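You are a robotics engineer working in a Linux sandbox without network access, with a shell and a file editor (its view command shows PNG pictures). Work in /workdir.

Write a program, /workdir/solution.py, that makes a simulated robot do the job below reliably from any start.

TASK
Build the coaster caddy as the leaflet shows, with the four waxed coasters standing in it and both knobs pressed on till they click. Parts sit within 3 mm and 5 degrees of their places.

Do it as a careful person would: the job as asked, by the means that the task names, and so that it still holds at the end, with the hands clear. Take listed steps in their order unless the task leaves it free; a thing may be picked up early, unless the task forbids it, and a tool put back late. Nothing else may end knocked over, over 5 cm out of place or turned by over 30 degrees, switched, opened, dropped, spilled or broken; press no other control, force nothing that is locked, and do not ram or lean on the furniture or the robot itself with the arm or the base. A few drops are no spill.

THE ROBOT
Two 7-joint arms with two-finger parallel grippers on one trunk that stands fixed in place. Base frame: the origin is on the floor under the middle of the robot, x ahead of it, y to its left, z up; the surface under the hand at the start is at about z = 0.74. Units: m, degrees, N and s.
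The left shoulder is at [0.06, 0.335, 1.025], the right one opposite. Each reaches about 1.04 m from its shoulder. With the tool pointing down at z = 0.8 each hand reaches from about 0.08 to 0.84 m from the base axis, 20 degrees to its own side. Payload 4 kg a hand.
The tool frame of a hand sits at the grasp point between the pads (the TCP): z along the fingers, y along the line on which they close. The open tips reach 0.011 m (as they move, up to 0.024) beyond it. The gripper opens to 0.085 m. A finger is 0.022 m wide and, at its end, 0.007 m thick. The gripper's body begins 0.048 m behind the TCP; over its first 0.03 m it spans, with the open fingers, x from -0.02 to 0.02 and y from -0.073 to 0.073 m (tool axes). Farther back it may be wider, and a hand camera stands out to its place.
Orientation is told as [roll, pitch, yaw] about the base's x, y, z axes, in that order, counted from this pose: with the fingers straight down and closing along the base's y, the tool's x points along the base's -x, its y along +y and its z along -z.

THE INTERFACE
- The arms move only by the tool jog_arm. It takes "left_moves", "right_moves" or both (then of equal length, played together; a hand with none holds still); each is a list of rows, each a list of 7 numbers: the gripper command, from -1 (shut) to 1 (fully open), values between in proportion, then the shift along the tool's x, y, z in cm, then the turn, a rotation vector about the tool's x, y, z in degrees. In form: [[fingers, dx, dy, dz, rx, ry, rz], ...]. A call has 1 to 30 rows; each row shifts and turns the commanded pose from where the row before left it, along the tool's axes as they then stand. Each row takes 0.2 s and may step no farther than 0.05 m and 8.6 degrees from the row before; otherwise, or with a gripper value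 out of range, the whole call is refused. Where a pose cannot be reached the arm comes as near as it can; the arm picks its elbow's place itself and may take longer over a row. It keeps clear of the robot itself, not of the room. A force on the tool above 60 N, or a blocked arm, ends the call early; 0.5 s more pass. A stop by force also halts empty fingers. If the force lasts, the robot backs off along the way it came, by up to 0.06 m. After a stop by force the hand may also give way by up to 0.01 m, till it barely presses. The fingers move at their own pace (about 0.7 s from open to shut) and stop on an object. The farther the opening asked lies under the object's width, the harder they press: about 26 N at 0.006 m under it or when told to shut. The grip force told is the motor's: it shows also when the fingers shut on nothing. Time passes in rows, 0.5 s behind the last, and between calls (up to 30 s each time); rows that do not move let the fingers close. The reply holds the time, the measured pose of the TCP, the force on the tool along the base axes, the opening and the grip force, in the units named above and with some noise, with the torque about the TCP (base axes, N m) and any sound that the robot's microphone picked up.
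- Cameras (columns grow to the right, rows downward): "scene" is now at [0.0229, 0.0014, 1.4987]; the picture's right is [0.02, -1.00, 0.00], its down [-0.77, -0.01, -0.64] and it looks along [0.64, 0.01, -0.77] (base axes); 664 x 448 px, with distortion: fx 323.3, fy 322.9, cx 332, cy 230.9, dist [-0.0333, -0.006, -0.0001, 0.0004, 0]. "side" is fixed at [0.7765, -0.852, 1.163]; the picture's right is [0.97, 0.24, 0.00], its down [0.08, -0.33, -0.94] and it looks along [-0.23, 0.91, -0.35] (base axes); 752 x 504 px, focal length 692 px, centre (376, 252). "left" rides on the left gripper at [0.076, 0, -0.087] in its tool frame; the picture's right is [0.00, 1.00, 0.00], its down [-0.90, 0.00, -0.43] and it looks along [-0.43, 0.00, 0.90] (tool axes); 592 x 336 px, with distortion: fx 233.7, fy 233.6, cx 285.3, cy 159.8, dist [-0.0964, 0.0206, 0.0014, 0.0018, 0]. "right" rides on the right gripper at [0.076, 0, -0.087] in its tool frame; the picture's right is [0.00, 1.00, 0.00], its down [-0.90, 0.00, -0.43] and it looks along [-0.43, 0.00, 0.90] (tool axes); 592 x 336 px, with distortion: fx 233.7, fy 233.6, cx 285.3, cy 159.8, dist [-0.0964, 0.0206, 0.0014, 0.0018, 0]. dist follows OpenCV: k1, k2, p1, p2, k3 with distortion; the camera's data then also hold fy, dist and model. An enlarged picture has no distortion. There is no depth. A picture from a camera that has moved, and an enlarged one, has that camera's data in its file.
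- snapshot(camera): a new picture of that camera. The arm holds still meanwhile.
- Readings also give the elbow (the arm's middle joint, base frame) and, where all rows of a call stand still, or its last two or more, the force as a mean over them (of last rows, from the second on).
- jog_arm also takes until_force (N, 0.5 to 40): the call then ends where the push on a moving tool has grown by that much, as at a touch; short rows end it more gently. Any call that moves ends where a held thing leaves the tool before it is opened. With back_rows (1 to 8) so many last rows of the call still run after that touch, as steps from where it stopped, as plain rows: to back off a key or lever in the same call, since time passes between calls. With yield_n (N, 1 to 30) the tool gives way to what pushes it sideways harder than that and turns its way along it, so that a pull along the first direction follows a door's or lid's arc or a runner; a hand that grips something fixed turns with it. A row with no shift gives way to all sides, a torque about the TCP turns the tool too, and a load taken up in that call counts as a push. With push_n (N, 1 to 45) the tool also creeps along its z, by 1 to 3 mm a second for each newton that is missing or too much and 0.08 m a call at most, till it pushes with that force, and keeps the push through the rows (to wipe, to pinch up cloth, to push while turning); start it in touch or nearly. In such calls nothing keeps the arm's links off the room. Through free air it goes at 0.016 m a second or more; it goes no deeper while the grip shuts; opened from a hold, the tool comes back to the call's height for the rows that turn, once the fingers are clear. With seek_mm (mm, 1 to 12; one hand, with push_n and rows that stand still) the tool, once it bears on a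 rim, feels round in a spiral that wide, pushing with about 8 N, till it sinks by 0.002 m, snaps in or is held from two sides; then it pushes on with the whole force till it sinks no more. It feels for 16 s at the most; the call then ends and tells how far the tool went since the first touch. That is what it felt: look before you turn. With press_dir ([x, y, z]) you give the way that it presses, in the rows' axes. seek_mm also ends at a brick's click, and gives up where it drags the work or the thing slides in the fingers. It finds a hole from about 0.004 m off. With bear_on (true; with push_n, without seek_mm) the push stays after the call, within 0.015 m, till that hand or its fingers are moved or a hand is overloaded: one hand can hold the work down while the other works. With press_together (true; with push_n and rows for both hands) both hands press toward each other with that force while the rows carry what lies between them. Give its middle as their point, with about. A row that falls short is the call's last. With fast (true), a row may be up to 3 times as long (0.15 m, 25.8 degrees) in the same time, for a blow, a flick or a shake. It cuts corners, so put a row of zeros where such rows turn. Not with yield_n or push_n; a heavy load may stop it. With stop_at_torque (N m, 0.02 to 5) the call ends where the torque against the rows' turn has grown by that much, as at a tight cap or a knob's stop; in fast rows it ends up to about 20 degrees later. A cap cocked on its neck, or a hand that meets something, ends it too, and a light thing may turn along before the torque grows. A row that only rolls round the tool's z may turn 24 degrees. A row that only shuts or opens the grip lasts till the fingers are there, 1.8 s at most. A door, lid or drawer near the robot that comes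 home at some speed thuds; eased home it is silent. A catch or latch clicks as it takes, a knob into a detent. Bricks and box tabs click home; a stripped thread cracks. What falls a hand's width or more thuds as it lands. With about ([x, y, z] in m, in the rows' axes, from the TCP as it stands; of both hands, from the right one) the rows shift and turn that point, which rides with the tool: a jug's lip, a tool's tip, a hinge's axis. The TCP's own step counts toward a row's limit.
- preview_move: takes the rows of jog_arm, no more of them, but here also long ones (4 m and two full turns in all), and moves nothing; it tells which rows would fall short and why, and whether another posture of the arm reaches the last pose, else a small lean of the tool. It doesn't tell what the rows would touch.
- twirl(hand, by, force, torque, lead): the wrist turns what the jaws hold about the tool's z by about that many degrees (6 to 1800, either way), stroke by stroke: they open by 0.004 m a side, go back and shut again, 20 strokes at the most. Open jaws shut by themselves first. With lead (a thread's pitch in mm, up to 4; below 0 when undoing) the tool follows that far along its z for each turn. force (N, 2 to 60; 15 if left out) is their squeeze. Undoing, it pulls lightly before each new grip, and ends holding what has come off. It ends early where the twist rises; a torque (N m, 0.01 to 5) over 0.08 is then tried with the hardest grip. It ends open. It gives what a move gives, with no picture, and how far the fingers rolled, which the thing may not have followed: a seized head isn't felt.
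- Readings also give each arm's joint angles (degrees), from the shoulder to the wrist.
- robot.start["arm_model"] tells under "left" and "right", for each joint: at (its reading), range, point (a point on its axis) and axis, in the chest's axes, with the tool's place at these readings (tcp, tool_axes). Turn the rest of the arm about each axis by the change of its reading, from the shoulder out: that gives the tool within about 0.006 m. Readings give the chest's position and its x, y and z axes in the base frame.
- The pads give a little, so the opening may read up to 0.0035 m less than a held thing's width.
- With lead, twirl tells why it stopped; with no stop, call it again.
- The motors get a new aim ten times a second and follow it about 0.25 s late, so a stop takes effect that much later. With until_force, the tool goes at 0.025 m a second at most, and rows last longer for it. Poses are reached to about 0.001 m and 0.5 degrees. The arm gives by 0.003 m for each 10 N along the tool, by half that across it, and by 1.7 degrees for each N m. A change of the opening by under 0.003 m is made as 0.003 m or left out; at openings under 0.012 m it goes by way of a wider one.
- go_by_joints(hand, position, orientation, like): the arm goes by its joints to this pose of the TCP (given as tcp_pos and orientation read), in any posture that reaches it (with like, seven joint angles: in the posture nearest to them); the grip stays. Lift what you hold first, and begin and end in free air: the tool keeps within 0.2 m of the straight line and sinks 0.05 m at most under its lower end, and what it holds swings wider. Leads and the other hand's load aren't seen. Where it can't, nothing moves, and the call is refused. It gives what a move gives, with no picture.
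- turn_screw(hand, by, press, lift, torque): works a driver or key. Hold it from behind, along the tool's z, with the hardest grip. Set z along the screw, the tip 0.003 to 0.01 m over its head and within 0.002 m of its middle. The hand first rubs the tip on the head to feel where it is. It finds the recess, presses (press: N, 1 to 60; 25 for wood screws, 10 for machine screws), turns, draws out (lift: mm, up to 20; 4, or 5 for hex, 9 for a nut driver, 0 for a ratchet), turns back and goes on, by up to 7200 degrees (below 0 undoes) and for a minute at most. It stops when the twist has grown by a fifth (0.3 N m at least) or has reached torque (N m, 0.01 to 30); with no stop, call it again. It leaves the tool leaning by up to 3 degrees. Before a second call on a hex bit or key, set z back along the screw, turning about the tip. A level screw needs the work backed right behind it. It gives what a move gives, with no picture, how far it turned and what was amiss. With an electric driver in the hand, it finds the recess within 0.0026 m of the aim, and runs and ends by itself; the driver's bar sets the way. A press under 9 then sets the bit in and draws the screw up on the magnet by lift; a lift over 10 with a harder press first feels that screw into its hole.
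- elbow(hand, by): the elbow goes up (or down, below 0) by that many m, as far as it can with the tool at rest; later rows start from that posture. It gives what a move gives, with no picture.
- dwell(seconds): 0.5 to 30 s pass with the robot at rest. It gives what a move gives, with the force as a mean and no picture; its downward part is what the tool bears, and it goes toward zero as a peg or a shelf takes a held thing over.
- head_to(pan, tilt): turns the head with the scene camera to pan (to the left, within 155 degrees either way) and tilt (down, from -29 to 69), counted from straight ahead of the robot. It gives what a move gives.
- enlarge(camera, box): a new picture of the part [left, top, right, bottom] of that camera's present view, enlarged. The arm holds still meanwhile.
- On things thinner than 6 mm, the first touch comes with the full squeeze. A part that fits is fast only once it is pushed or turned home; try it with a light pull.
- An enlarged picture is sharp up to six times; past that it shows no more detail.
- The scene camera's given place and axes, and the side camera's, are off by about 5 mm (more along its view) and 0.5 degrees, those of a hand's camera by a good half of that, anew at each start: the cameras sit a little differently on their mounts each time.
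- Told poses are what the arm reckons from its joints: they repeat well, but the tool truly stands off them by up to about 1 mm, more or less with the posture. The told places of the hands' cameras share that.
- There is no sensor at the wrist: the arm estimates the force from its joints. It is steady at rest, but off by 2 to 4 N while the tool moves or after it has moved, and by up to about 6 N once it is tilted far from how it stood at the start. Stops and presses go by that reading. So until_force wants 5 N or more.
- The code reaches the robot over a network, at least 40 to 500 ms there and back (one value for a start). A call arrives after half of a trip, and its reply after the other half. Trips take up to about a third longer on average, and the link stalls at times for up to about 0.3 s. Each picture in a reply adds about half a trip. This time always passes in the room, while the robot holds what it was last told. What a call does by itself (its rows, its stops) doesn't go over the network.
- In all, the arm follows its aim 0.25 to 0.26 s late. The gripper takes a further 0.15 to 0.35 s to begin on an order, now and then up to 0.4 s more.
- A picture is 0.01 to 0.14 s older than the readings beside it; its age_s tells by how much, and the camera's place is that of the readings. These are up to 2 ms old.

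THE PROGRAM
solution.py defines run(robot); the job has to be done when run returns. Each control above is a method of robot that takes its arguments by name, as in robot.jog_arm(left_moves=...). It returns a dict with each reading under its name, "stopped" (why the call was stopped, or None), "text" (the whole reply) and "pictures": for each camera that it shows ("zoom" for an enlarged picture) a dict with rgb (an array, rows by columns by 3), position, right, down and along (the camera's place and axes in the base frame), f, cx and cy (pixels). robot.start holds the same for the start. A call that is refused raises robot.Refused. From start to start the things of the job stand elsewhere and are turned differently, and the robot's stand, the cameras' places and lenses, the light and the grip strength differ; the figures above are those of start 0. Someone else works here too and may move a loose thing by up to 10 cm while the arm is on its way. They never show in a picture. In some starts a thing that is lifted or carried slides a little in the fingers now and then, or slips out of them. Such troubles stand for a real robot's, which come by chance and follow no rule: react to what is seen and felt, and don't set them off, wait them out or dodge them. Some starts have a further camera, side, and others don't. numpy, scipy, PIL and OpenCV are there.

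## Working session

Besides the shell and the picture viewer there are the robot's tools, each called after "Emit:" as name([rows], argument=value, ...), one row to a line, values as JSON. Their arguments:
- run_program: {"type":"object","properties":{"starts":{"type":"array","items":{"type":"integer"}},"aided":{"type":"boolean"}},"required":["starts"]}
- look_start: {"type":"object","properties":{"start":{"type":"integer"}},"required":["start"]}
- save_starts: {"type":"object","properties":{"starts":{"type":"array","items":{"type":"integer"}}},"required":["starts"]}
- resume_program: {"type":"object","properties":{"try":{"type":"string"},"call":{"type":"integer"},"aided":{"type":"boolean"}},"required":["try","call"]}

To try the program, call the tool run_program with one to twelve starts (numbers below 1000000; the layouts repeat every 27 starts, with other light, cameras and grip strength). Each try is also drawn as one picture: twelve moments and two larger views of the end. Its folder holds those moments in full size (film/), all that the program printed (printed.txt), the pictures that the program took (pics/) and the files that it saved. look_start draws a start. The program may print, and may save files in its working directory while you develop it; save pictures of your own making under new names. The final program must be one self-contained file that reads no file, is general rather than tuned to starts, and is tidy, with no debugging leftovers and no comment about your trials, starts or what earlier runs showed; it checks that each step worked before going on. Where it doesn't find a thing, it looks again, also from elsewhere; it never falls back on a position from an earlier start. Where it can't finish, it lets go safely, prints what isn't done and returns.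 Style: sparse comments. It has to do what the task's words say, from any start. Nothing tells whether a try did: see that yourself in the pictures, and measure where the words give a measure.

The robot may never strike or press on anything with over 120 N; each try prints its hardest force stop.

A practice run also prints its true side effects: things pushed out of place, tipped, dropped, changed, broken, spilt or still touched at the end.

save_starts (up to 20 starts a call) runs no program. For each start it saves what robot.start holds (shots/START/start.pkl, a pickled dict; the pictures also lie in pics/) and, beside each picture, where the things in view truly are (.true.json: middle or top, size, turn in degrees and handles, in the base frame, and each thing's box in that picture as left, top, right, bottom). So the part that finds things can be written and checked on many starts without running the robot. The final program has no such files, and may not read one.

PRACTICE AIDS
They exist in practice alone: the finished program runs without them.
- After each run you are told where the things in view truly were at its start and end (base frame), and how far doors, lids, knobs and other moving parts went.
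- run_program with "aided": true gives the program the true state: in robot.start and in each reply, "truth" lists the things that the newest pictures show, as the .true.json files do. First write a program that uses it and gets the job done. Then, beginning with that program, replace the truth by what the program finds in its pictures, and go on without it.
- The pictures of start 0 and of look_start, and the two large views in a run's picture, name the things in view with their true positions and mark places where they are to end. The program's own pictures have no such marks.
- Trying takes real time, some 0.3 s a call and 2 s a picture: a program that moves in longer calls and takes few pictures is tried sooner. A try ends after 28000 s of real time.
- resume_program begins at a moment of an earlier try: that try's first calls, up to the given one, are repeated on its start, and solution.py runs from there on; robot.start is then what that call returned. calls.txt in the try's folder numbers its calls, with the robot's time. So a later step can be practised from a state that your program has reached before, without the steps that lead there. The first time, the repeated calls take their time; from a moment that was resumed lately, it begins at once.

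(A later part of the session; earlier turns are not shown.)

```bash
cd /workdir && sed -n 400,720p dev/p5_job.py; cat dev/fall_test.py
```

```text
        for group, planner in product((strays, laid_out), planners):
            plan = planner(group)
            if plan:
                return plan
        self.forget((strays + laid_out)[0])
        raise Trouble(f"the {kind.name} can't be reached")

    def forget(self, part):
        """Has a part looked for afresh."""
        self.bench.loose.remove(part)
        self.spot = part.middle()

    # -------- the steps

    def approach(self, kind):
        """Brings a hand over a part of this kind and looks at it; None if things aren't as planned."""
        plan = self.choose(kind)
        before, self.spot = plan.part.T, plan.part.middle()
        self.tried.append((plan.arm, plan.grip))
        self.travel(plan.arm, drawn_back(plan.take(), 0.06))
        picture = plan.arm.look()
        if not self.bench.update(picture, plan.part):
            self.look_for_base()
        elif plan.part in self.bench.loose:
            if kind is KNOB and self.bench.lies_down(picture, plan.part):
                self.forget(plan.part)
            elif gap(before, plan.part.T)[0] < 0.03 and self.bench.room(plan.take(), plan.opening(), plan.part) > 0.0:
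                return plan
        return None

    def come_down(self, plan, T):
        arm = plan.arm
        arm.command = 2 * plan.opening() / OPEN - 1
        over = drawn_back(T, min(0.15, arm.T[2, 3] - T[2, 3]))
        self.move(arm, line(arm.aim, over, 0.01) + [over] * 3)
        self.move(arm, line(over, T, 0.005), until_force=10)

    def pivot(self, plan):
        arm, part, grip = plan.arm, plan.part, plan.grip
        self.forget(part)
        self.come_down(plan, plan.take())
        idle = arm.force
        self.move(arm, line(arm.aim, grip.way[0], 0.002))
        if (arm.force - idle) @ grip.out > 2.5:
            self.move(arm, grip.way)
            part.T = grip.stood
            self.bench.loose.append(part)
            self.spot = part.middle()
        self.move(arm, line(arm.aim, raised(arm.aim, 0.01), 0.002) + [raised(arm.aim, z) for z in (0.02, 0.035, 0.05)])

    def drag(self, plan):
        arm, way = plan.arm, self.drag_way(plan, plan.put)
        self.forget(plan.part)
        if way:
            self.come_down(plan, raised(way[0], 0.008))
            arm.follow(line(arm.aim, raised(way[0], -0.005), 0.0015), until_force=5)
            way = paced(way[:1] + way, 0.004)
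            for piece in np.array_split(np.array(way), len(way) // 25 + 1):
                arm.follow([raised(T, arm.aim[2, 3] - T[2, 3]) for T in piece], push_n=6)
            self.spot = arm.T[:3, 3] + TIP * arm.T[:3, 2]
            self.move(arm, line(arm.aim, raised(arm.aim, 0.04), 0.008))

    def take(self, plan):
        arm, part = plan.arm, plan.part
        self.forget(part)
        self.come_down(plan, plan.take())
        arm.grip(0.0)
        if not -0.004 < arm.width - plan.grip.width < 0.002:
            raise Trouble(f"the fingers didn't close on the {part.kind.name}")
        plan.G = inverse(arm.T) @ part.T @ plan.grip.rock
        plan.G, plan.width, self.holding = plan.squared(), arm.width, plan
        plan.watch = Watch(arm.look(), plan.load().moved(arm.T), self.bench.things())

    def seating(self, plan, height, offset=(0, 0)):
        """The tool pose that holds the part at this height over its seat."""
        goal = self.bench.base @ plan.seat @ shifted(plan.way_in(height), np.r_[offset, 0] * MM)
        T = goal @ inverse(plan.squared())
        return shifted(T, goal[:3, 3] - (T @ plan.G)[:3, 3])

    def standing(self, plan):
        """The held part's offset from its way in (mm) and its height over its seat."""
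        at = apply(inverse(self.bench.base @ plan.seat), plan.held()[:3, 3]) - plan.part.kind.rest * UP
        return (at - plan.way_in(at[2])[:3, 3])[:2] / MM, at[2]

    def carry(self, plan):
        """Brings the held part over its seat, with a look before the narrow stretch."""
        arm = plan.arm
        for leg in range(6):
            hover = self.seating(plan, plan.part.kind.hover)
            distance, angle = gap(arm.T, hover)
            if leg and distance < 0.008 and angle < 8:
                return
            way, roomy, _ = self.carry_way(plan, arm.aim, hover)
            self.move(arm, way[:roomy])
            if leg or len(way) - roomy < 4:
                self.move(arm, paced([arm.aim] + way[roomy:] + [hover], 0.005), until_force=9)
            self.sight(plan)
        raise Trouble(f"the {plan.part.kind.name} didn't get over its place")

    def feel_in(self, plan):
        """Lowers the held part; where it catches, tries likely places round about. True once it is home."""
        arm, kind = plan.arm, plan.part.kind
        gates = np.array(list(kind.gates)) * MM
        wanted = aimed = np.zeros(2)
        height, caught, gate, odds = kind.hover, np.inf, None, None
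        for _ in range(22):
            last = max([-0.006, *gates[gates + 0.004 < height] + 0.0025])
            steps = [height]
            while steps[-1] > last:
                near = any(-0.004 < steps[-1] - z < 0.005 for z in (*gates, 0.0, -0.004))
                steps.append(max(last, steps[-1] - (0.0012 if near else 0.004)))
            down = [self.seating(plan, z, aimed) for z in steps]
            lift = raised(arm.aim, max(0.0, down[0][2, 3] - arm.aim[2, 3]))
            stopped = arm.follow([lift] + line(lift, down[0], 0.002, 1) + down, until_force=7)
            self.check_hold()
            at, height = self.standing(plan)
            if height < -0.003 - kind.rest:  # it gives way in the fingers, or nothing is under it
                return False
            if height < (4 + kind.slide) * MM and (stopped or last < 0):
                return True
            if stopped or height > last + 0.002:
                nearest = min(kind.gates, key=lambda z: abs(z - height / MM))
                if nearest == gate and height < caught - 0.004:  # it gives way in the fingers
                    return False
                if height < caught - 0.0025:
                    caught, gate, odds = height, nearest, Odds(wanted, kind.gates[nearest])
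                if height < caught + 0.002:
                    odds.missed(at)
                wanted = odds.best()
                height += 0.0025
            aimed = wanted + np.clip(0.6 * (aimed - at), -1, 1)
        return False

    def insert(self, plan):
        for _ in range(3):
            self.carry(plan)
            if self.feel_in(plan):
                return
            offset, height = self.standing(plan)
            hover = plan.part.kind.hover
            self.move(plan.arm, [self.seating(plan, z, offset) for z in np.arange(min(height, hover - 0.004) + 0.004, hover + 0.002, 0.004)])
        raise Trouble(f"the {plan.part.kind.name} didn't go home")

    def reach_in(self, arm, T):
        """Brings the shut fingers down to T."""
        if norm(T[:2, 3] - arm.aim[:2, 3]) > 0.02 or abs(wrap(heading(T) - heading(arm.aim))) > 20:
            self.travel(arm, raised(T, 0.04), -1.0)
        arm.grip(0.0)
        over = raised(T, arm.aim[2, 3] - T[2, 3])
        self.move(arm, line(arm.aim, over, 0.008) + line(over, raised(T, 0.025), 0.012))
        self.move(arm, line(arm.aim, T, 0.004), until_force=10)

    def feel_top(self, arm, touch):
        """Sets the shut fingers on a part; returns how much higher than at that pose they stand."""
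        self.reach_in(arm, raised(touch, 0.008))
        arm.follow(line(arm.aim, raised(touch, -0.006), 0.0012), until_force=7)
        return arm.T[2, 3] - touch[2, 3]

    def press_home(self, plan):
        """Presses lightly on a part's top; True if it is home."""
        top = plan.part.kind.shape.points()[:, 2].max() * UP
        touch = touching(self.goal(plan), apply(self.bench.base @ plan.seat, top), -UP)
        proud = self.feel_top(plan.arm, touch)
        self.move(plan.arm, line(plan.arm.aim, drawn_back(touch, 0.05), 0.008))
        return abs(proud) < 0.0022

    def presser(self, top):
        """The handiest arm to press on a point from above, and its pose there."""
        choices = []
        for arm, turn, lean in product(self.arms, range(0, 360, 30), (0, 12, -12, 24, -24, 36, -36)):
            T = touching(tool(top, heading(arm.aim) + turn, lean), top, -UP)
            cost = arm.lifting_strain(T) ** 2 + gap(arm.T, T)[0] + abs(arm.winding(T) - 180 + arm.joints[6]) / 200 + abs(lean) / 40
            choices.append((cost, arm, T))
        choices = sorted(choices, key=lambda choice: choice[0])[:15]
        return min(choices, key=lambda choice: choice[0] - 300 * min(self.bench.room(choice[2], 0.0), 0.008))[1:]

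    def click(self, knob):
        """Presses a knob that sits on its peg, harder and harder, till it clicks and stays so."""
        self.bench.fitted.remove(knob)
        self.spot = apply(self.bench.base @ knob.T, 0.022 * UP)
        arm, touch = self.presser(self.spot)
        self.make_way(arm)
        arm.clicked = False
        if self.feel_top(arm, touch) > -0.004:
            for force in (22, 30, 38):
                if not arm.clicked:
                    arm.follow(line(arm.aim, raised(arm.aim, -0.0004 * force), 0.001), until_force=force)
        self.move(arm, line(arm.aim, drawn_back(touch, 0.05), 0.008))
        if not arm.clicked:
            raise Trouble("the knob didn't click")
        self.bench.fitted.append(replace(knob, clicked=True))
        self.spot = None

    def pushes(self, plan):
        """For each end of a rail, the tool's pose as it pushes the rail just past its seat; the handier end first."""
        found = []
        for end, lean in product((1, -1), (0, 12, 24, 36)):
            turned = pose(pitch=end * lean) @ tool((0, 0, 0), heading(plan.grip.T))
            T = self.bench.base @ plan.seat @ touching(turned, (end * 0.082, 0, 0.014), np.array([-end, 0, 0]))
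            room = self.bench.room(T, 0.0, plan.part)
            found.append((plan.arm.lifting_strain(T) ** 2 + 3 * (1 - room / 0.012) ** 2 + abs(lean - 12) / 60, end, T))
        best = sorted((min((f for f in found if f[1] == end), key=lambda f: f[0]) for end in (1, -1)), key=lambda f: f[0])
        return [(end, T) for cost, end, T in best if cost < 4 or cost == best[0][0]]

    def push_along(self, plan, pushes):
        """Pushes a rail that lies in its slots to and fro till it is home."""
        arm = plan.arm
        for end, T in (pushes * 3)[:3]:
            out = end * 0.011 * (self.bench.base @ plan.seat)[:3, 0]
            start = shifted(T, out + 0.011 * UP)
            self.reach_in(arm, start)
            arm.follow(line(arm.aim, T, 0.0012), until_force=9)
            self.move(arm, line(arm.aim, shifted(T, out), 0.004) + line(shifted(T, out), raised(start, 0.04), 0.01))
            if self.press_home(plan):
                return True
        return False

    def let_go(self, arm):
        self.holding = None
        arm.grip(arm.width + (0.005 if abs(arm.width - 0.015) < 0.002 else 0.012))
        self.move(arm, line(arm.aim, drawn_back(arm.aim, 0.07), 0.008))

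    def put_down(self, plan):
        """Sets the held part on a free spot of the bench, or failing that on whatever is under it."""
        arm, part = plan.arm, plan.part
        for P, T, way in self.free_spots(plan, True):
            if arm.can_follow(way + [T]):
                self.move(arm, way)
                arm.follow(line(arm.aim, raised(T, -0.012), 0.002), until_force=12 if plan.slid else 6)
                self.check_hold()
                part.T, part.rough, part.stray = settled(part.kind, P), False, True
                self.bench.loose.append(part)
                break
        else:
            height = part.kind.shape.bottom(plan.held()) - TABLE
            arm.follow(line(arm.aim, raised(arm.aim, -height - 0.005), 0.003), until_force=6)
        self.let_go(arm)

    def sits_right(self, plan):
        """Whether the part shows in its seat; its cross edges tell the most about its height."""
        plan.arm.grip(0.05)
        picture, bench, shape = plan.arm.look(), self.bench, plan.part.kind.shape
        base_seen = bench.check_base(picture, shape.moved(bench.base @ plan.seat))
        whole = fit([picture], Guess(shape, bench.base @ plan.seat, spread(0.7, 0.7, 4, 2, 1, 0.5)), bench.things())
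        across = Shape(shape.solids, [shape.marks[abs(shape.marks["along"][:, 1]) > 0.7]])
        ends = fit([picture], Guess(across, whole.T, spread(1, 0, 0.7, 0, 0.5, 0)), bench.things(), 0.002)
        return base_seen and whole.change[2] < 0.0025 and min(whole.match, ends.match) > 0.53

    def fit_one(self, kind):
        plan = self.approach(kind)
        if not plan:
            return
        {Grip: self.take, Pivot: self.pivot, Drag: self.drag}[type(plan.grip)](plan)
        if plan.seat is None:
            return
        pushes = self.pushes(plan) if kind is RAIL else None
        plan.lead = pushes[0][0] if pushes else plan.lead
        self.insert(plan)
        self.let_go(plan.arm)
        plan.part.T = plan.seat
        if kind is RAIL:
            home = self.push_along(plan, pushes)
        else:
            home = kind is KNOB or self.sits_right(plan) or (kind is not COASTER and self.press_home(plan))
        if not home:
            raise Trouble(f"the {kind.name} doesn't sit right")
        self.bench.fitted.append(plan.part)
        self.spot, self.tried = None, []

    def free_hands(self):
        if self.holding:
            self.put_down(self.holding)
        for arm in self.arms:
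            if arm.command < 0 and arm.width > 0.004 and arm.command < 2 * arm.width / OPEN - 1.2:
                self.let_go(arm)

    def do_step(self, kind):
        trouble = Trouble(f"the {kind.name} couldn't be taken")
        for _ in range(len(kind.seats) + 14):
            try:
                self.free_hands()
                if self.bench.missing(kind) and (self.spot is not None or not self.bench.loose_ones(kind)):
                    self.look_for(kind)
                if self.bench.free_seats(kind):
                    self.fit_one(kind)
                for knob in [part for part in self.bench.fitted if part.kind is KNOB and not part.clicked]:
                    self.click(knob)
            except self.failures as failure:
                trouble = failure
            if not self.bench.free_seats(kind):
                return
            if isinstance(trouble, Lost) and not self.bench.loose_ones(kind):
                break
        raise trouble

    def finish(self):
        for step in [self.free_hands] + [partial(self.park, arm) for arm in self.arms]:
            try:
                step()
            except self.failures as failure:
                print("The hands aren't clear:", failure)

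    def build(self):
        self.survey()
        for kind in STEPS:
            self.do_step(kind)


def run(robot):
    job = Job(robot)
    try:
        job.build()
    except job.failures as failure:
        print(f"Stopped: {failure}. Not fitted:",
              ", ".join(f"{len(job.bench.free_seats(kind))} x {kind.name}" for kind in STEPS if job.bench.free_seats(kind)))
    job.finish()
exec(open('/workdir/dev/plan_test.py').read().split("if __name__")[0])
def P(T): return "(%.0f %.0f %.0f | %s)" % (*(T[:3, 3] * 1000), np.round(Rotation.from_matrix(T[:3, :3]).as_euler("xyz", degrees=True)))
def fallen(n, kind, rng):
    job=world(n)
    if not job: return None, None
    b=job.bench
    for k in STEPS[:STEPS.index(kind)]:
        b.fitted+=[Part(k,S) for S in k.seats]; b.loose=[p for p in b.loose if p.kind is not k]
    mine=sorted(b.loose_ones(kind),key=lambda p:gap(p.T,b.base)[0])
    if len(mine)<len(kind.seats): return None, None
    k=rng.integers(len(kind.seats))
    b.fitted+=[Part(kind,S) for S in kind.seats[:k]]
    for p in mine[:k+1]: b.loose.remove(p)
    src=mine[k].middle()
    for _ in range(2000):
        c=src+rng.random()*(b.base[:3,3]-src)+np.r_[rng.normal(0,0.08,2),0]
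        T=pose(yaw=rng.uniform(0,360))@pose(roll=90*rng.choice([-1,1]))
        T=shifted(T,np.r_[c[:2]-apply(T,kind.shape.middle())[:2],TABLE-kind.shape.bottom(T)])
        if b.off_bench(apply(T,kind.shape.points())).max()<0 and clearance(kind.shape.moved(T),b.things()+b.keep_off)>0.001: break
    part=Part(kind,settled(kind,T),False,True); b.loose=[p for p in b.loose if p.kind is not kind or kind is COASTER]+[part]
    return job,part
if __name__=='__main__':
  kind={'c':COASTER,'r':RAIL,'b':BAR}[sys.argv[1]]
  for n in map(int,sys.argv[2:]):
    rng=np.random.default_rng(n)
    job,part=fallen(n%27,kind,rng)
    if not job: continue
    b=job.bench; out=[np.round(part.middle()*1000)[:2]]; t=time.time()
    for _ in range(6):
        for planner in [job.seat_plan, job.pivot_plan]+[partial(job.shift_plan, dragged=d, anywhere=a) for a, d in product((False, True), repeat=2)]:
            plan=planner([part])
            if plan: break
        if not plan: out.append('**NONE**'); break
        if plan.seat is not None: out.append('seat%.1f'%plan.cost); break
        Pn=plan.grip.stood if isinstance(plan.grip,Pivot) else settled(kind,plan.put@inverse(plan.grip.T))
        out.append('%s %.1f d%.0f %.0fs'%(type(plan.grip).__name__,plan.cost,1000*norm(apply(Pn,kind.shape.middle())-part.middle()),time.time()-t))
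        part.T=Pn
    print(n,*out,'%.0fs'%(time.time()-t),flush=True)
```

```bash
cd /workdir && cat dev/p1_geom.py; cat dev/plan_test.py
```

```text
"""Builds the coaster caddy: end pieces, rails, coasters, handle bar, knobs.

Parts are found by fitting their edges to pictures. Lengths are in m and angles in
degrees; only the drawings of the kit and of the hand are in mm.
"""
from dataclasses import dataclass, field, replace
from functools import cached_property, lru_cache, partial
from itertools import product

import cv2
import numpy as np
from scipy import ndimage, sparse
from scipy.spatial import ConvexHull
from scipy.spatial.transform import Rotation

MM = 1e-3
TABLE = 0.74
DOWN = np.diag([-1.0, 1.0, -1.0, 1.0])
UP = np.array([0.0, 0.0, 1.0])
RANDOM = np.random.default_rng(0)


class Trouble(Exception):
    """A step didn't work."""


class Lost(Trouble):
    """A part was looked for everywhere in vain."""


# ---------------------------------------------------------------- poses

def pose(p=(0, 0, 0), yaw=0.0, pitch=0.0, roll=0.0):
    T = np.eye(4)
    T[:3, :3] = Rotation.from_euler("xyz", [roll, pitch, yaw], degrees=True).as_matrix()
    T[:3, 3] = p
    return T


def twist(v):
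    """The pose for a shift (m) and a rotation vector (radians)."""
    T = np.eye(4)
    T[:3, :3] = Rotation.from_rotvec(v[3:]).as_matrix()
    T[:3, 3] = v[:3]
    return T


def untwist(T):
    return np.r_[T[:3, 3], Rotation.from_matrix(T[:3, :3]).as_rotvec()]


def inverse(T):
    return np.linalg.inv(T)


def apply(T, points):
    return np.asarray(points, float) @ T[:3, :3].T + T[:3, 3]


def shifted(T, by):
    T = T.copy()
    T[:3, 3] += by
    return T


def raised(T, by):
    return shifted(T, by * UP)


def turning(a, b):
    """The least turn that takes one direction to another."""
    axis = np.cross(a, b)
    return twist(np.r_[0, 0, 0, unit(axis) * np.arctan2(norm(axis), np.dot(a, b))])


def heading(T):
    return np.degrees(np.arctan2(-T[0, 1], T[1, 1]))


def wrap(angle):
    return (angle + 180) % 360 - 180


def norm(v):
    return np.linalg.norm(v, axis=-1)


def unit(v):
    return v / np.maximum(norm(v), 1e-12)[..., None]


def gap(A, B):
    """Distance and angle between two poses."""
    v = untwist(inverse(A) @ B)
    return norm(v[:3]), np.degrees(norm(v[3:]))


# ---------------------------------------------------------------- shapes

EDGE = np.dtype([("at", float, 3), ("along", float, 3), ("n1", float, 3), ("n2", float, 3),
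                 ("bevel", float), ("smooth", bool), ("share", float)])


class Solid:
    """A convex body: its planes, and points along its edges."""

    def __init__(self, planes, wire):
        self.planes, self.wire = planes, wire
        self.centre = (wire.min(0) + wire.max(0)) / 2
        self.radius = norm(wire - self.centre).max()

    @classmethod
    def around(cls, corners):
        points = np.asarray(corners, float) * MM
        hull = ConvexHull(points)
        wire = [points[hull.vertices]]
        for a, b, _, _ in hull_edges(hull):
            wire.append(np.linspace(a, b, int(norm(b - a) / 0.006) + 2)[1:-1])
        return cls(np.unique(hull.equations.round(7), axis=0), np.vstack(wire))

    def moved(self, T):
        normals = self.planes[:, :3] @ T[:3, :3].T
        return Solid(np.c_[normals, self.planes[:, 3] - normals @ T[:3, 3]], apply(T, self.wire))

    def distance(self, points):
        return (points @ self.planes[:, :3].T + self.planes[:, 3]).max(1)

    def hides(self, points, eye):
        near = points @ self.planes[:, :3].T + self.planes[:, 3]
        far = self.planes[:, :3] @ eye + self.planes[:, 3]
        with np.errstate(divide="ignore", invalid="ignore"):
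            cross = near / (near - far)
        enter = np.where(near > 0, np.where(far < 0, cross, 2.0), 0.0).max(1)
        leave = np.where((near <= 0) & (far > 0), cross, 1.0).min(1)
        return enter < leave


def hull_edges(hull):
    for i, face in enumerate(hull.simplices):
        for k, j in enumerate(hull.neighbors[i]):
            n1, n2 = hull.equations[i, :3], hull.equations[j, :3]
            if j > i and n1 @ n2 < 0.99999:
                a, b = hull.points[np.delete(face, k)]
                yield a, b, n1, n2


def edge(a, b, n1, n2, bevel=0.0, smooth=False):
    length = norm(b - a)
    count = max(1, int(length / 0.004))
    marks = np.zeros(count, EDGE)
    marks["at"] = a + np.outer((np.arange(count) + 0.5) / count, b - a)
    marks["along"], marks["n1"], marks["n2"] = (b - a) / length, n1, n2
    marks["bevel"], marks["smooth"] = bevel * MM, smooth
    marks["share"] = min(1.0, length / 0.004) / np.sqrt(count)
    return marks


class Shape:
    """Solids, which hide and obstruct, and marks along the edges that show in pictures."""

    def __init__(self, solids=(), marks=()):
        self.solids = list(solids)
        self.marks = np.concatenate([np.zeros(0, EDGE), *marks])

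    def __add__(self, other):
        return Shape(self.solids + other.solids, [self.marks, other.marks])

    def moved(self, T):
        marks = self.marks.copy()
        marks["at"] = apply(T, marks["at"])
        for name in ("along", "n1", "n2"):
            marks[name] = marks[name] @ T[:3, :3].T
        return Shape([s.moved(T) for s in self.solids], [marks])

    def points(self):
        return np.vstack([s.wire for s in self.solids])

    def distance(self, points):
        return np.min([s.distance(points) for s in self.solids], 0)

    def middle(self):
        return (self.points().min(0) + self.points().max(0)) / 2

    def bottom(self, T):
        return apply(T, self.points())[:, 2].min()

    def reach(self):
        return norm(self.points() - self.middle()).max()

    def apart(self, A, B):
        """The farthest that one of its points moves between two poses."""
        return norm(apply(A, self.points()) - apply(B, self.points())).max()


def lift_outline(outline, level, axis):
    return np.insert(np.asarray(outline, float), axis, level, axis=1)


def slab(outline, lo, hi, axis=2):
    corners = np.vstack([lift_outline(outline, lo, axis), lift_outline(outline, hi, axis)])
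    return Shape([Solid.around(corners)])


def rims(outline, lo, hi, axis=2, bevel=0.6, hole=False):
    """The edges of an anticlockwise outline drawn out from lo to hi, or the mouth of a hole."""
    flat = np.asarray(outline, float)
    run = unit(np.roll(flat, -1, 0) - flat)
    out = lift_outline(run[:, ::-1] * [1, -1], 0, axis) * (-1 if hole else 1)
    low, high = (lift_outline(flat, level, axis) * MM for level in (lo, hi))
    cap, marks = np.eye(3)[axis], []
    for i in range(len(flat)):
        marks.append(edge(high[i], high[(i + 1) % len(flat)], cap, out[i], bevel))
        if hole:
            continue
        marks.append(edge(low[i], low[(i + 1) % len(flat)], -cap, out[i], bevel))
        if run[i - 1, 0] * run[i, 1] > run[i - 1, 1] * run[i, 0]:
            marks.append(edge(low[i], high[i], out[i - 1], out[i], smooth=out[i - 1] @ out[i] > 0.8))
    return Shape(marks=marks)


def prism(outline, lo, hi, axis=2, bevel=0.6):
    return slab(outline, lo, hi, axis) + rims(outline, lo, hi, axis, bevel)


def rectangle(x0, x1, y0, y1):
    return [(x0, y0), (x1, y0), (x1, y1), (x0, y1)]


def circle(radius, x=0.0, sides=16):
    turn = np.arange(sides) * 2 * np.pi / sides
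    return np.c_[x + radius * np.cos(turn), radius * np.sin(turn)]


def rounded(half_x, half_y, radius):
    return [(sx * (half_x - radius) + radius * np.cos(a), sy * (half_y - radius) + radius * np.sin(a))
            for k, (sx, sy) in enumerate([(1, 1), (-1, 1), (-1, -1), (1, -1)])
            for a in np.radians(90 * k + np.array([0, 30, 60, 90]))]


def mirrored(half):
    return half + [(-x, z) for x, z in reversed(half)]


def lathe(profile):
    corners = np.vstack([lift_outline(circle(r), z, 2) for r, z in profile])
    marks = [edge(*e, smooth=True) for e in hull_edges(ConvexHull(corners * MM))]
    return Shape([Solid.around(corners)], marks)


def column(place, radius, top):
    return slab(circle(radius / MM), 0, top / MM).moved(pose((*place[:2], 0)))


def total(shapes):
    return sum(shapes, Shape())


def clearance(one, other, limit=0.03):
    """The least distance between two shapes, told only up to the limit."""
    if not one.solids or not other.solids:
        return limit
    centres = [np.array([s.centre for s in shape.solids]) for shape in (one, other)]
    radii = [np.array([s.radius for s in shape.solids]) for shape in (one, other)]
    bound = norm(centres[0][:, None] - centres[1]) - radii[0][:, None] - radii[1]
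    for i, j in zip(*np.nonzero(bound < limit)):
        a, b = one.solids[i], other.solids[j]
        if b.distance(a.centre[None])[0] - a.radius < limit:
            limit = min(limit, a.distance(b.wire).min(), b.distance(a.wire).min())
    return limit


# ---------------------------------------------------------------- the kit
# Each part has x along its length, y through its gripped width and z up.

def draw_base():
    pockets = [rectangle(x - 8, x + 8, -48.1, 48.1) for x in (-39, -13, 13, 39)]
    pockets += [rectangle(x - 6.4, x + 6.4, -25.4, 25.4) for x in (-66, 66)]
    return prism(rounded(86, 68, 5), -20, 0) + total(rims(p, 0, 0, bevel=1.1, hole=True) for p in pockets)


def draw_end():
    side = [(25, -13.5), (25, 0), (67, 0), (67, 36), (60.5, 36), (60.5, 24), (49.5, 24), (49.5, 36),
            (43.5, 42), (15, 112), (15, 132)]
    pieces = [rectangle(-25, 25, -13.5, 0), rectangle(-67, 67, 0, 24), rectangle(60.5, 67, 24, 36),
              rectangle(-67, -60.5, 24, 36), mirrored(side[6:9]), mirrored(side[8:10]), mirrored(side[9:])]
    peg = lathe([(4.5, 132), (4.5, 153), (3.5, 154)])
    return total(slab(p, -6, 6, 1) for p in pieces) + rims(mirrored(side), -6, 6, 1) + peg


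def draw_rail():
    side = [(59.5, 0), (59.5, 8), (72.5, 8), (72.5, 0), (84, 0), (84, 22)]
    return slab(rectangle(-84, 84, 0, 22), -5, 5, 1) + rims(mirrored(side), -5, 5, 1)


def draw_coaster():
    wood = prism(rectangle(-47.5, 47.5, 0, 95), -7.5, 4.5, 1, 0.8)
    cork = prism(rectangle(-46.5, 46.5, 1, 94), 4.5, 7.5, 1, 0.0)
    shape = wood + cork
    return Shape(shape.solids, [shape.marks[abs(shape.marks["at"][:, 1] - 0.0045) > 1e-6]])


def draw_bar():
    holes = [rims(circle(5, x, 12), 12, 12, bevel=0.8, hole=True) for x in (-66, 66)]
    return prism(rounded(82, 13, 8), 0, 12) + total(holes)


SHAPES = {"base": draw_base(), "end piece": draw_end(), "rail": draw_rail(), "coaster": draw_coaster(),
          "handle bar": draw_bar(), "knob": lathe([(10, 0), (10, 16), (8, 20), (4, 22)]),
          "rack": prism(rounded(57, 89, 5), -20, 0), "stand": prism(rounded(57, 51, 5), -20, 0),
          "leaflet": prism([(0, 0), (193, 0), (134, 265)], -210, 210, 0, 0.0)}


def finger_length(opening):
    """How far the tips reach beyond the TCP."""
    return np.sqrt(0.057 ** 2 - (opening / 2 - 0.0063) ** 2) - 0.033


@lru_cache(maxsize=None)
def draw_hand(opening):
    """The gripper, its camera and the wrist in the tool frame, at an opening in whole mm."""
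    y, z = opening / 2, finger_length(opening * MM) / MM - 24
    pivot = np.array([57 + opening * 0.12, -66 - opening * 0.2])
    outlines = [(11, rectangle(y, y + 6.5, z - 13.5, z + 24)),
                (7.5, [(y, z - 20), (y + 13, z - 20), (y + 13, z + 12), (y + 11, z + 17.5), (y, z + 17.5)]),
                (13.5, [(y + 1, z - 17), (y + 15, z - 16), (y + 31, z - 22), (y + 28, z - 33), (y + 1, z - 30)]),
                (19.5, [(y + 1, z - 24), (y + 13, z - 24), (19, -84), (7, -84)]),
                (17, [(y + 20, z - 30), (y + 31, z - 24), pivot + (7, 0), pivot + (0, -7), (35, -82), (33, -60)])]
    parts = [slab(np.array(o, float) * [side, 1], -half, half, 0) for side in (1, -1) for half, o in outlines]
    camera = [(65, -93), (87, -83), (98, -106), (77, -116)]
    parts += [slab(mirrored([(19, -49), (42, -80), (38, -102)]), -17, 17, 0),
              slab(circle(39, sides=8), -160, -100), slab(circle(48, sides=8), -330, -160),
              slab(rectangle(-55, -30, -14, 14), -121, -83), slab(rectangle(20, 82, -46, 46), -185, -150),
              slab(camera, -14, 14, 1), slab([(38, -120), (75, -103), (77, -112), (38, -129)], -6, 6, 1)]
    return total(parts)


def hand_shape(opening):
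    return draw_hand(int(round(opening / MM)))


def finger_shape(opening):
    return Shape(hand_shape(opening).solids[:10])


def draw_pads():
    """The edges of the fully open pads that the hand's camera sees best."""
    outline = [(-11, -26.5), (11, -26.5), (11, 8.5), (8.5, 11), (-8.5, 11), (-11, 8.5)]
    pads = total(prism(outline, lo, lo + 5.2, 1, 0.0) for lo in (43.8, -49))
    rubber = total(prism(outline, lo, lo + 1.3, 1, 0.0) for lo in (42.5, -43.8))
    x, y, z = rubber.marks["at"].T / MM
    grey, dark = pads.marks["at"][:, 0] > 10.9 * MM, (abs(y) < 42.6) & (z > -14) & (x < 8.5)
    return Shape(pads.solids + rubber.solids, [pads.marks[grey], rubber.marks[dark]])
exec(open('/workdir/dev/h.py').read())
LOG=lambda *a: None
class Rb:
    Refused=KeyError
    def preview_move(s,**k): return {'text':''}
def world(n):
    tr=truth_of(n); r=Rb(); r.start=pickle.load(open(f'/workdir/shots/{n}/start.pkl','rb'))
    job=Job(r); b=job.bench
    g=lambda nm:[t for t in tr if t['name']==nm]
    base=g('caddy base'); co=g('waxed coaster'); en=g('caddy end piece')
    if not base or len(co)<4 or len(en)<2: return None
    c=np.mean([t['centre'] for t in co],0); e=np.mean([t['centre'] for t in en],0)
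    yaw=np.degrees(np.arctan2(*(e-c)[1::-1]))
    b.base=pose((*base[0]['centre'][:2],.76),base[0]['yaw'])
    for name,p in (('rack',c),('stand',e)):
        b.fixed[name]=pose((*p[:2],.76),yaw+90); k,sl=HOLDERS[name]; b.loose+=[Part(k,b.fixed[name]@S,False) for S in sl]
    row=pose((*e[:2],TABLE),yaw)
    b.row=row; b.rough=set()
    lf=g('coaster caddy leaflet')
    u=apply(inverse(row),lf[0]['centre']) if lf else (-.225,.2)
    b.fixed['leaflet']=row@pose((u[0],u[1]-0.0965,0))
    zones = [(165, 500, -220, 50, 16), (160, 500, 50, 200, 130), (190, 500, 160, 200, 420), (-600, 500, 320, 360, 600)]
    b.keep_off = total(slab(rectangle(*zone[:4]), 0, zone[4]) for zone in zones).moved(row)
    for nm,k in (('caddy rail',RAIL),('caddy handle bar',BAR),('caddy knob',KNOB)):
        b.loose+=[Part(k,pose((*t['centre'][:2],TABLE),0 if k is KNOB else t['yaw'])) for t in g(nm)]
    for a in job.arms: a.T=a.aim=a.rest; a.joints=[0]*6+[180-a.winding(a.rest)]
    return job
if __name__=='__main__':
  for n in map(int,sys.argv[1:]):
    job=world(n)
    if not job: print(n,'no truth'); continue
    b=job.bench; out=[]; t=time.time()
    for kind in STEPS:
        while b.free_seats(kind):
            if not any(p.kind is kind for p in b.loose): out.append(kind.name[0]+'?'); break
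            try: plan=job.choose(kind)
            except Trouble as e: out.append('**'+kind.name+'**'); b.fitted+=[Part(kind,S) for S in b.free_seats(kind)]; b.loose=[p for p in b.loose if p.kind is not kind]; break
            if plan.seat is None: out.append('**'+type(plan.grip).__name__+' '+kind.name+'**'); b.loose.remove(plan.part); b.loose.append(Part(kind,next(job.free_spots(plan,False))[0],False,True)); continue
            take=plan.take(); ar=b.things(plan.part)+b.keep_off; put=job.goal(plan)
            way,roomy,toll=job.carry_way(plan,take,raised(put,kind.hover)); G=inverse(plan.grip.T)
            body=hand_shape(plan.grip.width)+kind.shape.moved(G); cl=min(clearance(body.moved(T),ar,0.02) for T in paced(way[5:],0.005)[::2]) if os.environ.get('CL') else 0
            hi=max((T@G)[2,3] for T in way)-TABLE
            rk=gap(plan.grip.rock,np.eye(4))[1]
            out.append('%s%s%.1f[%d%s %d/%d h%d n%d/%d c%d]'%(kind.name[0].upper(),plan.arm.side[0],plan.cost,round(-np.degrees(np.arcsin(plan.grip.T[2,0]))),'r%d'%round(rk) if rk>1 else '',b.room(take,plan.grip.width+.016,plan.part)*1000,b.room(put,plan.grip.width+.004,plan.part)*1000,hi*1000,roomy,len(way),cl*1000))
            b.loose.remove(plan.part); plan.part.T=plan.seat; b.fitted.append(plan.part)
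    print(n,' '.join(out),'%.0fs'%(time.time()-t),flush=True)
```

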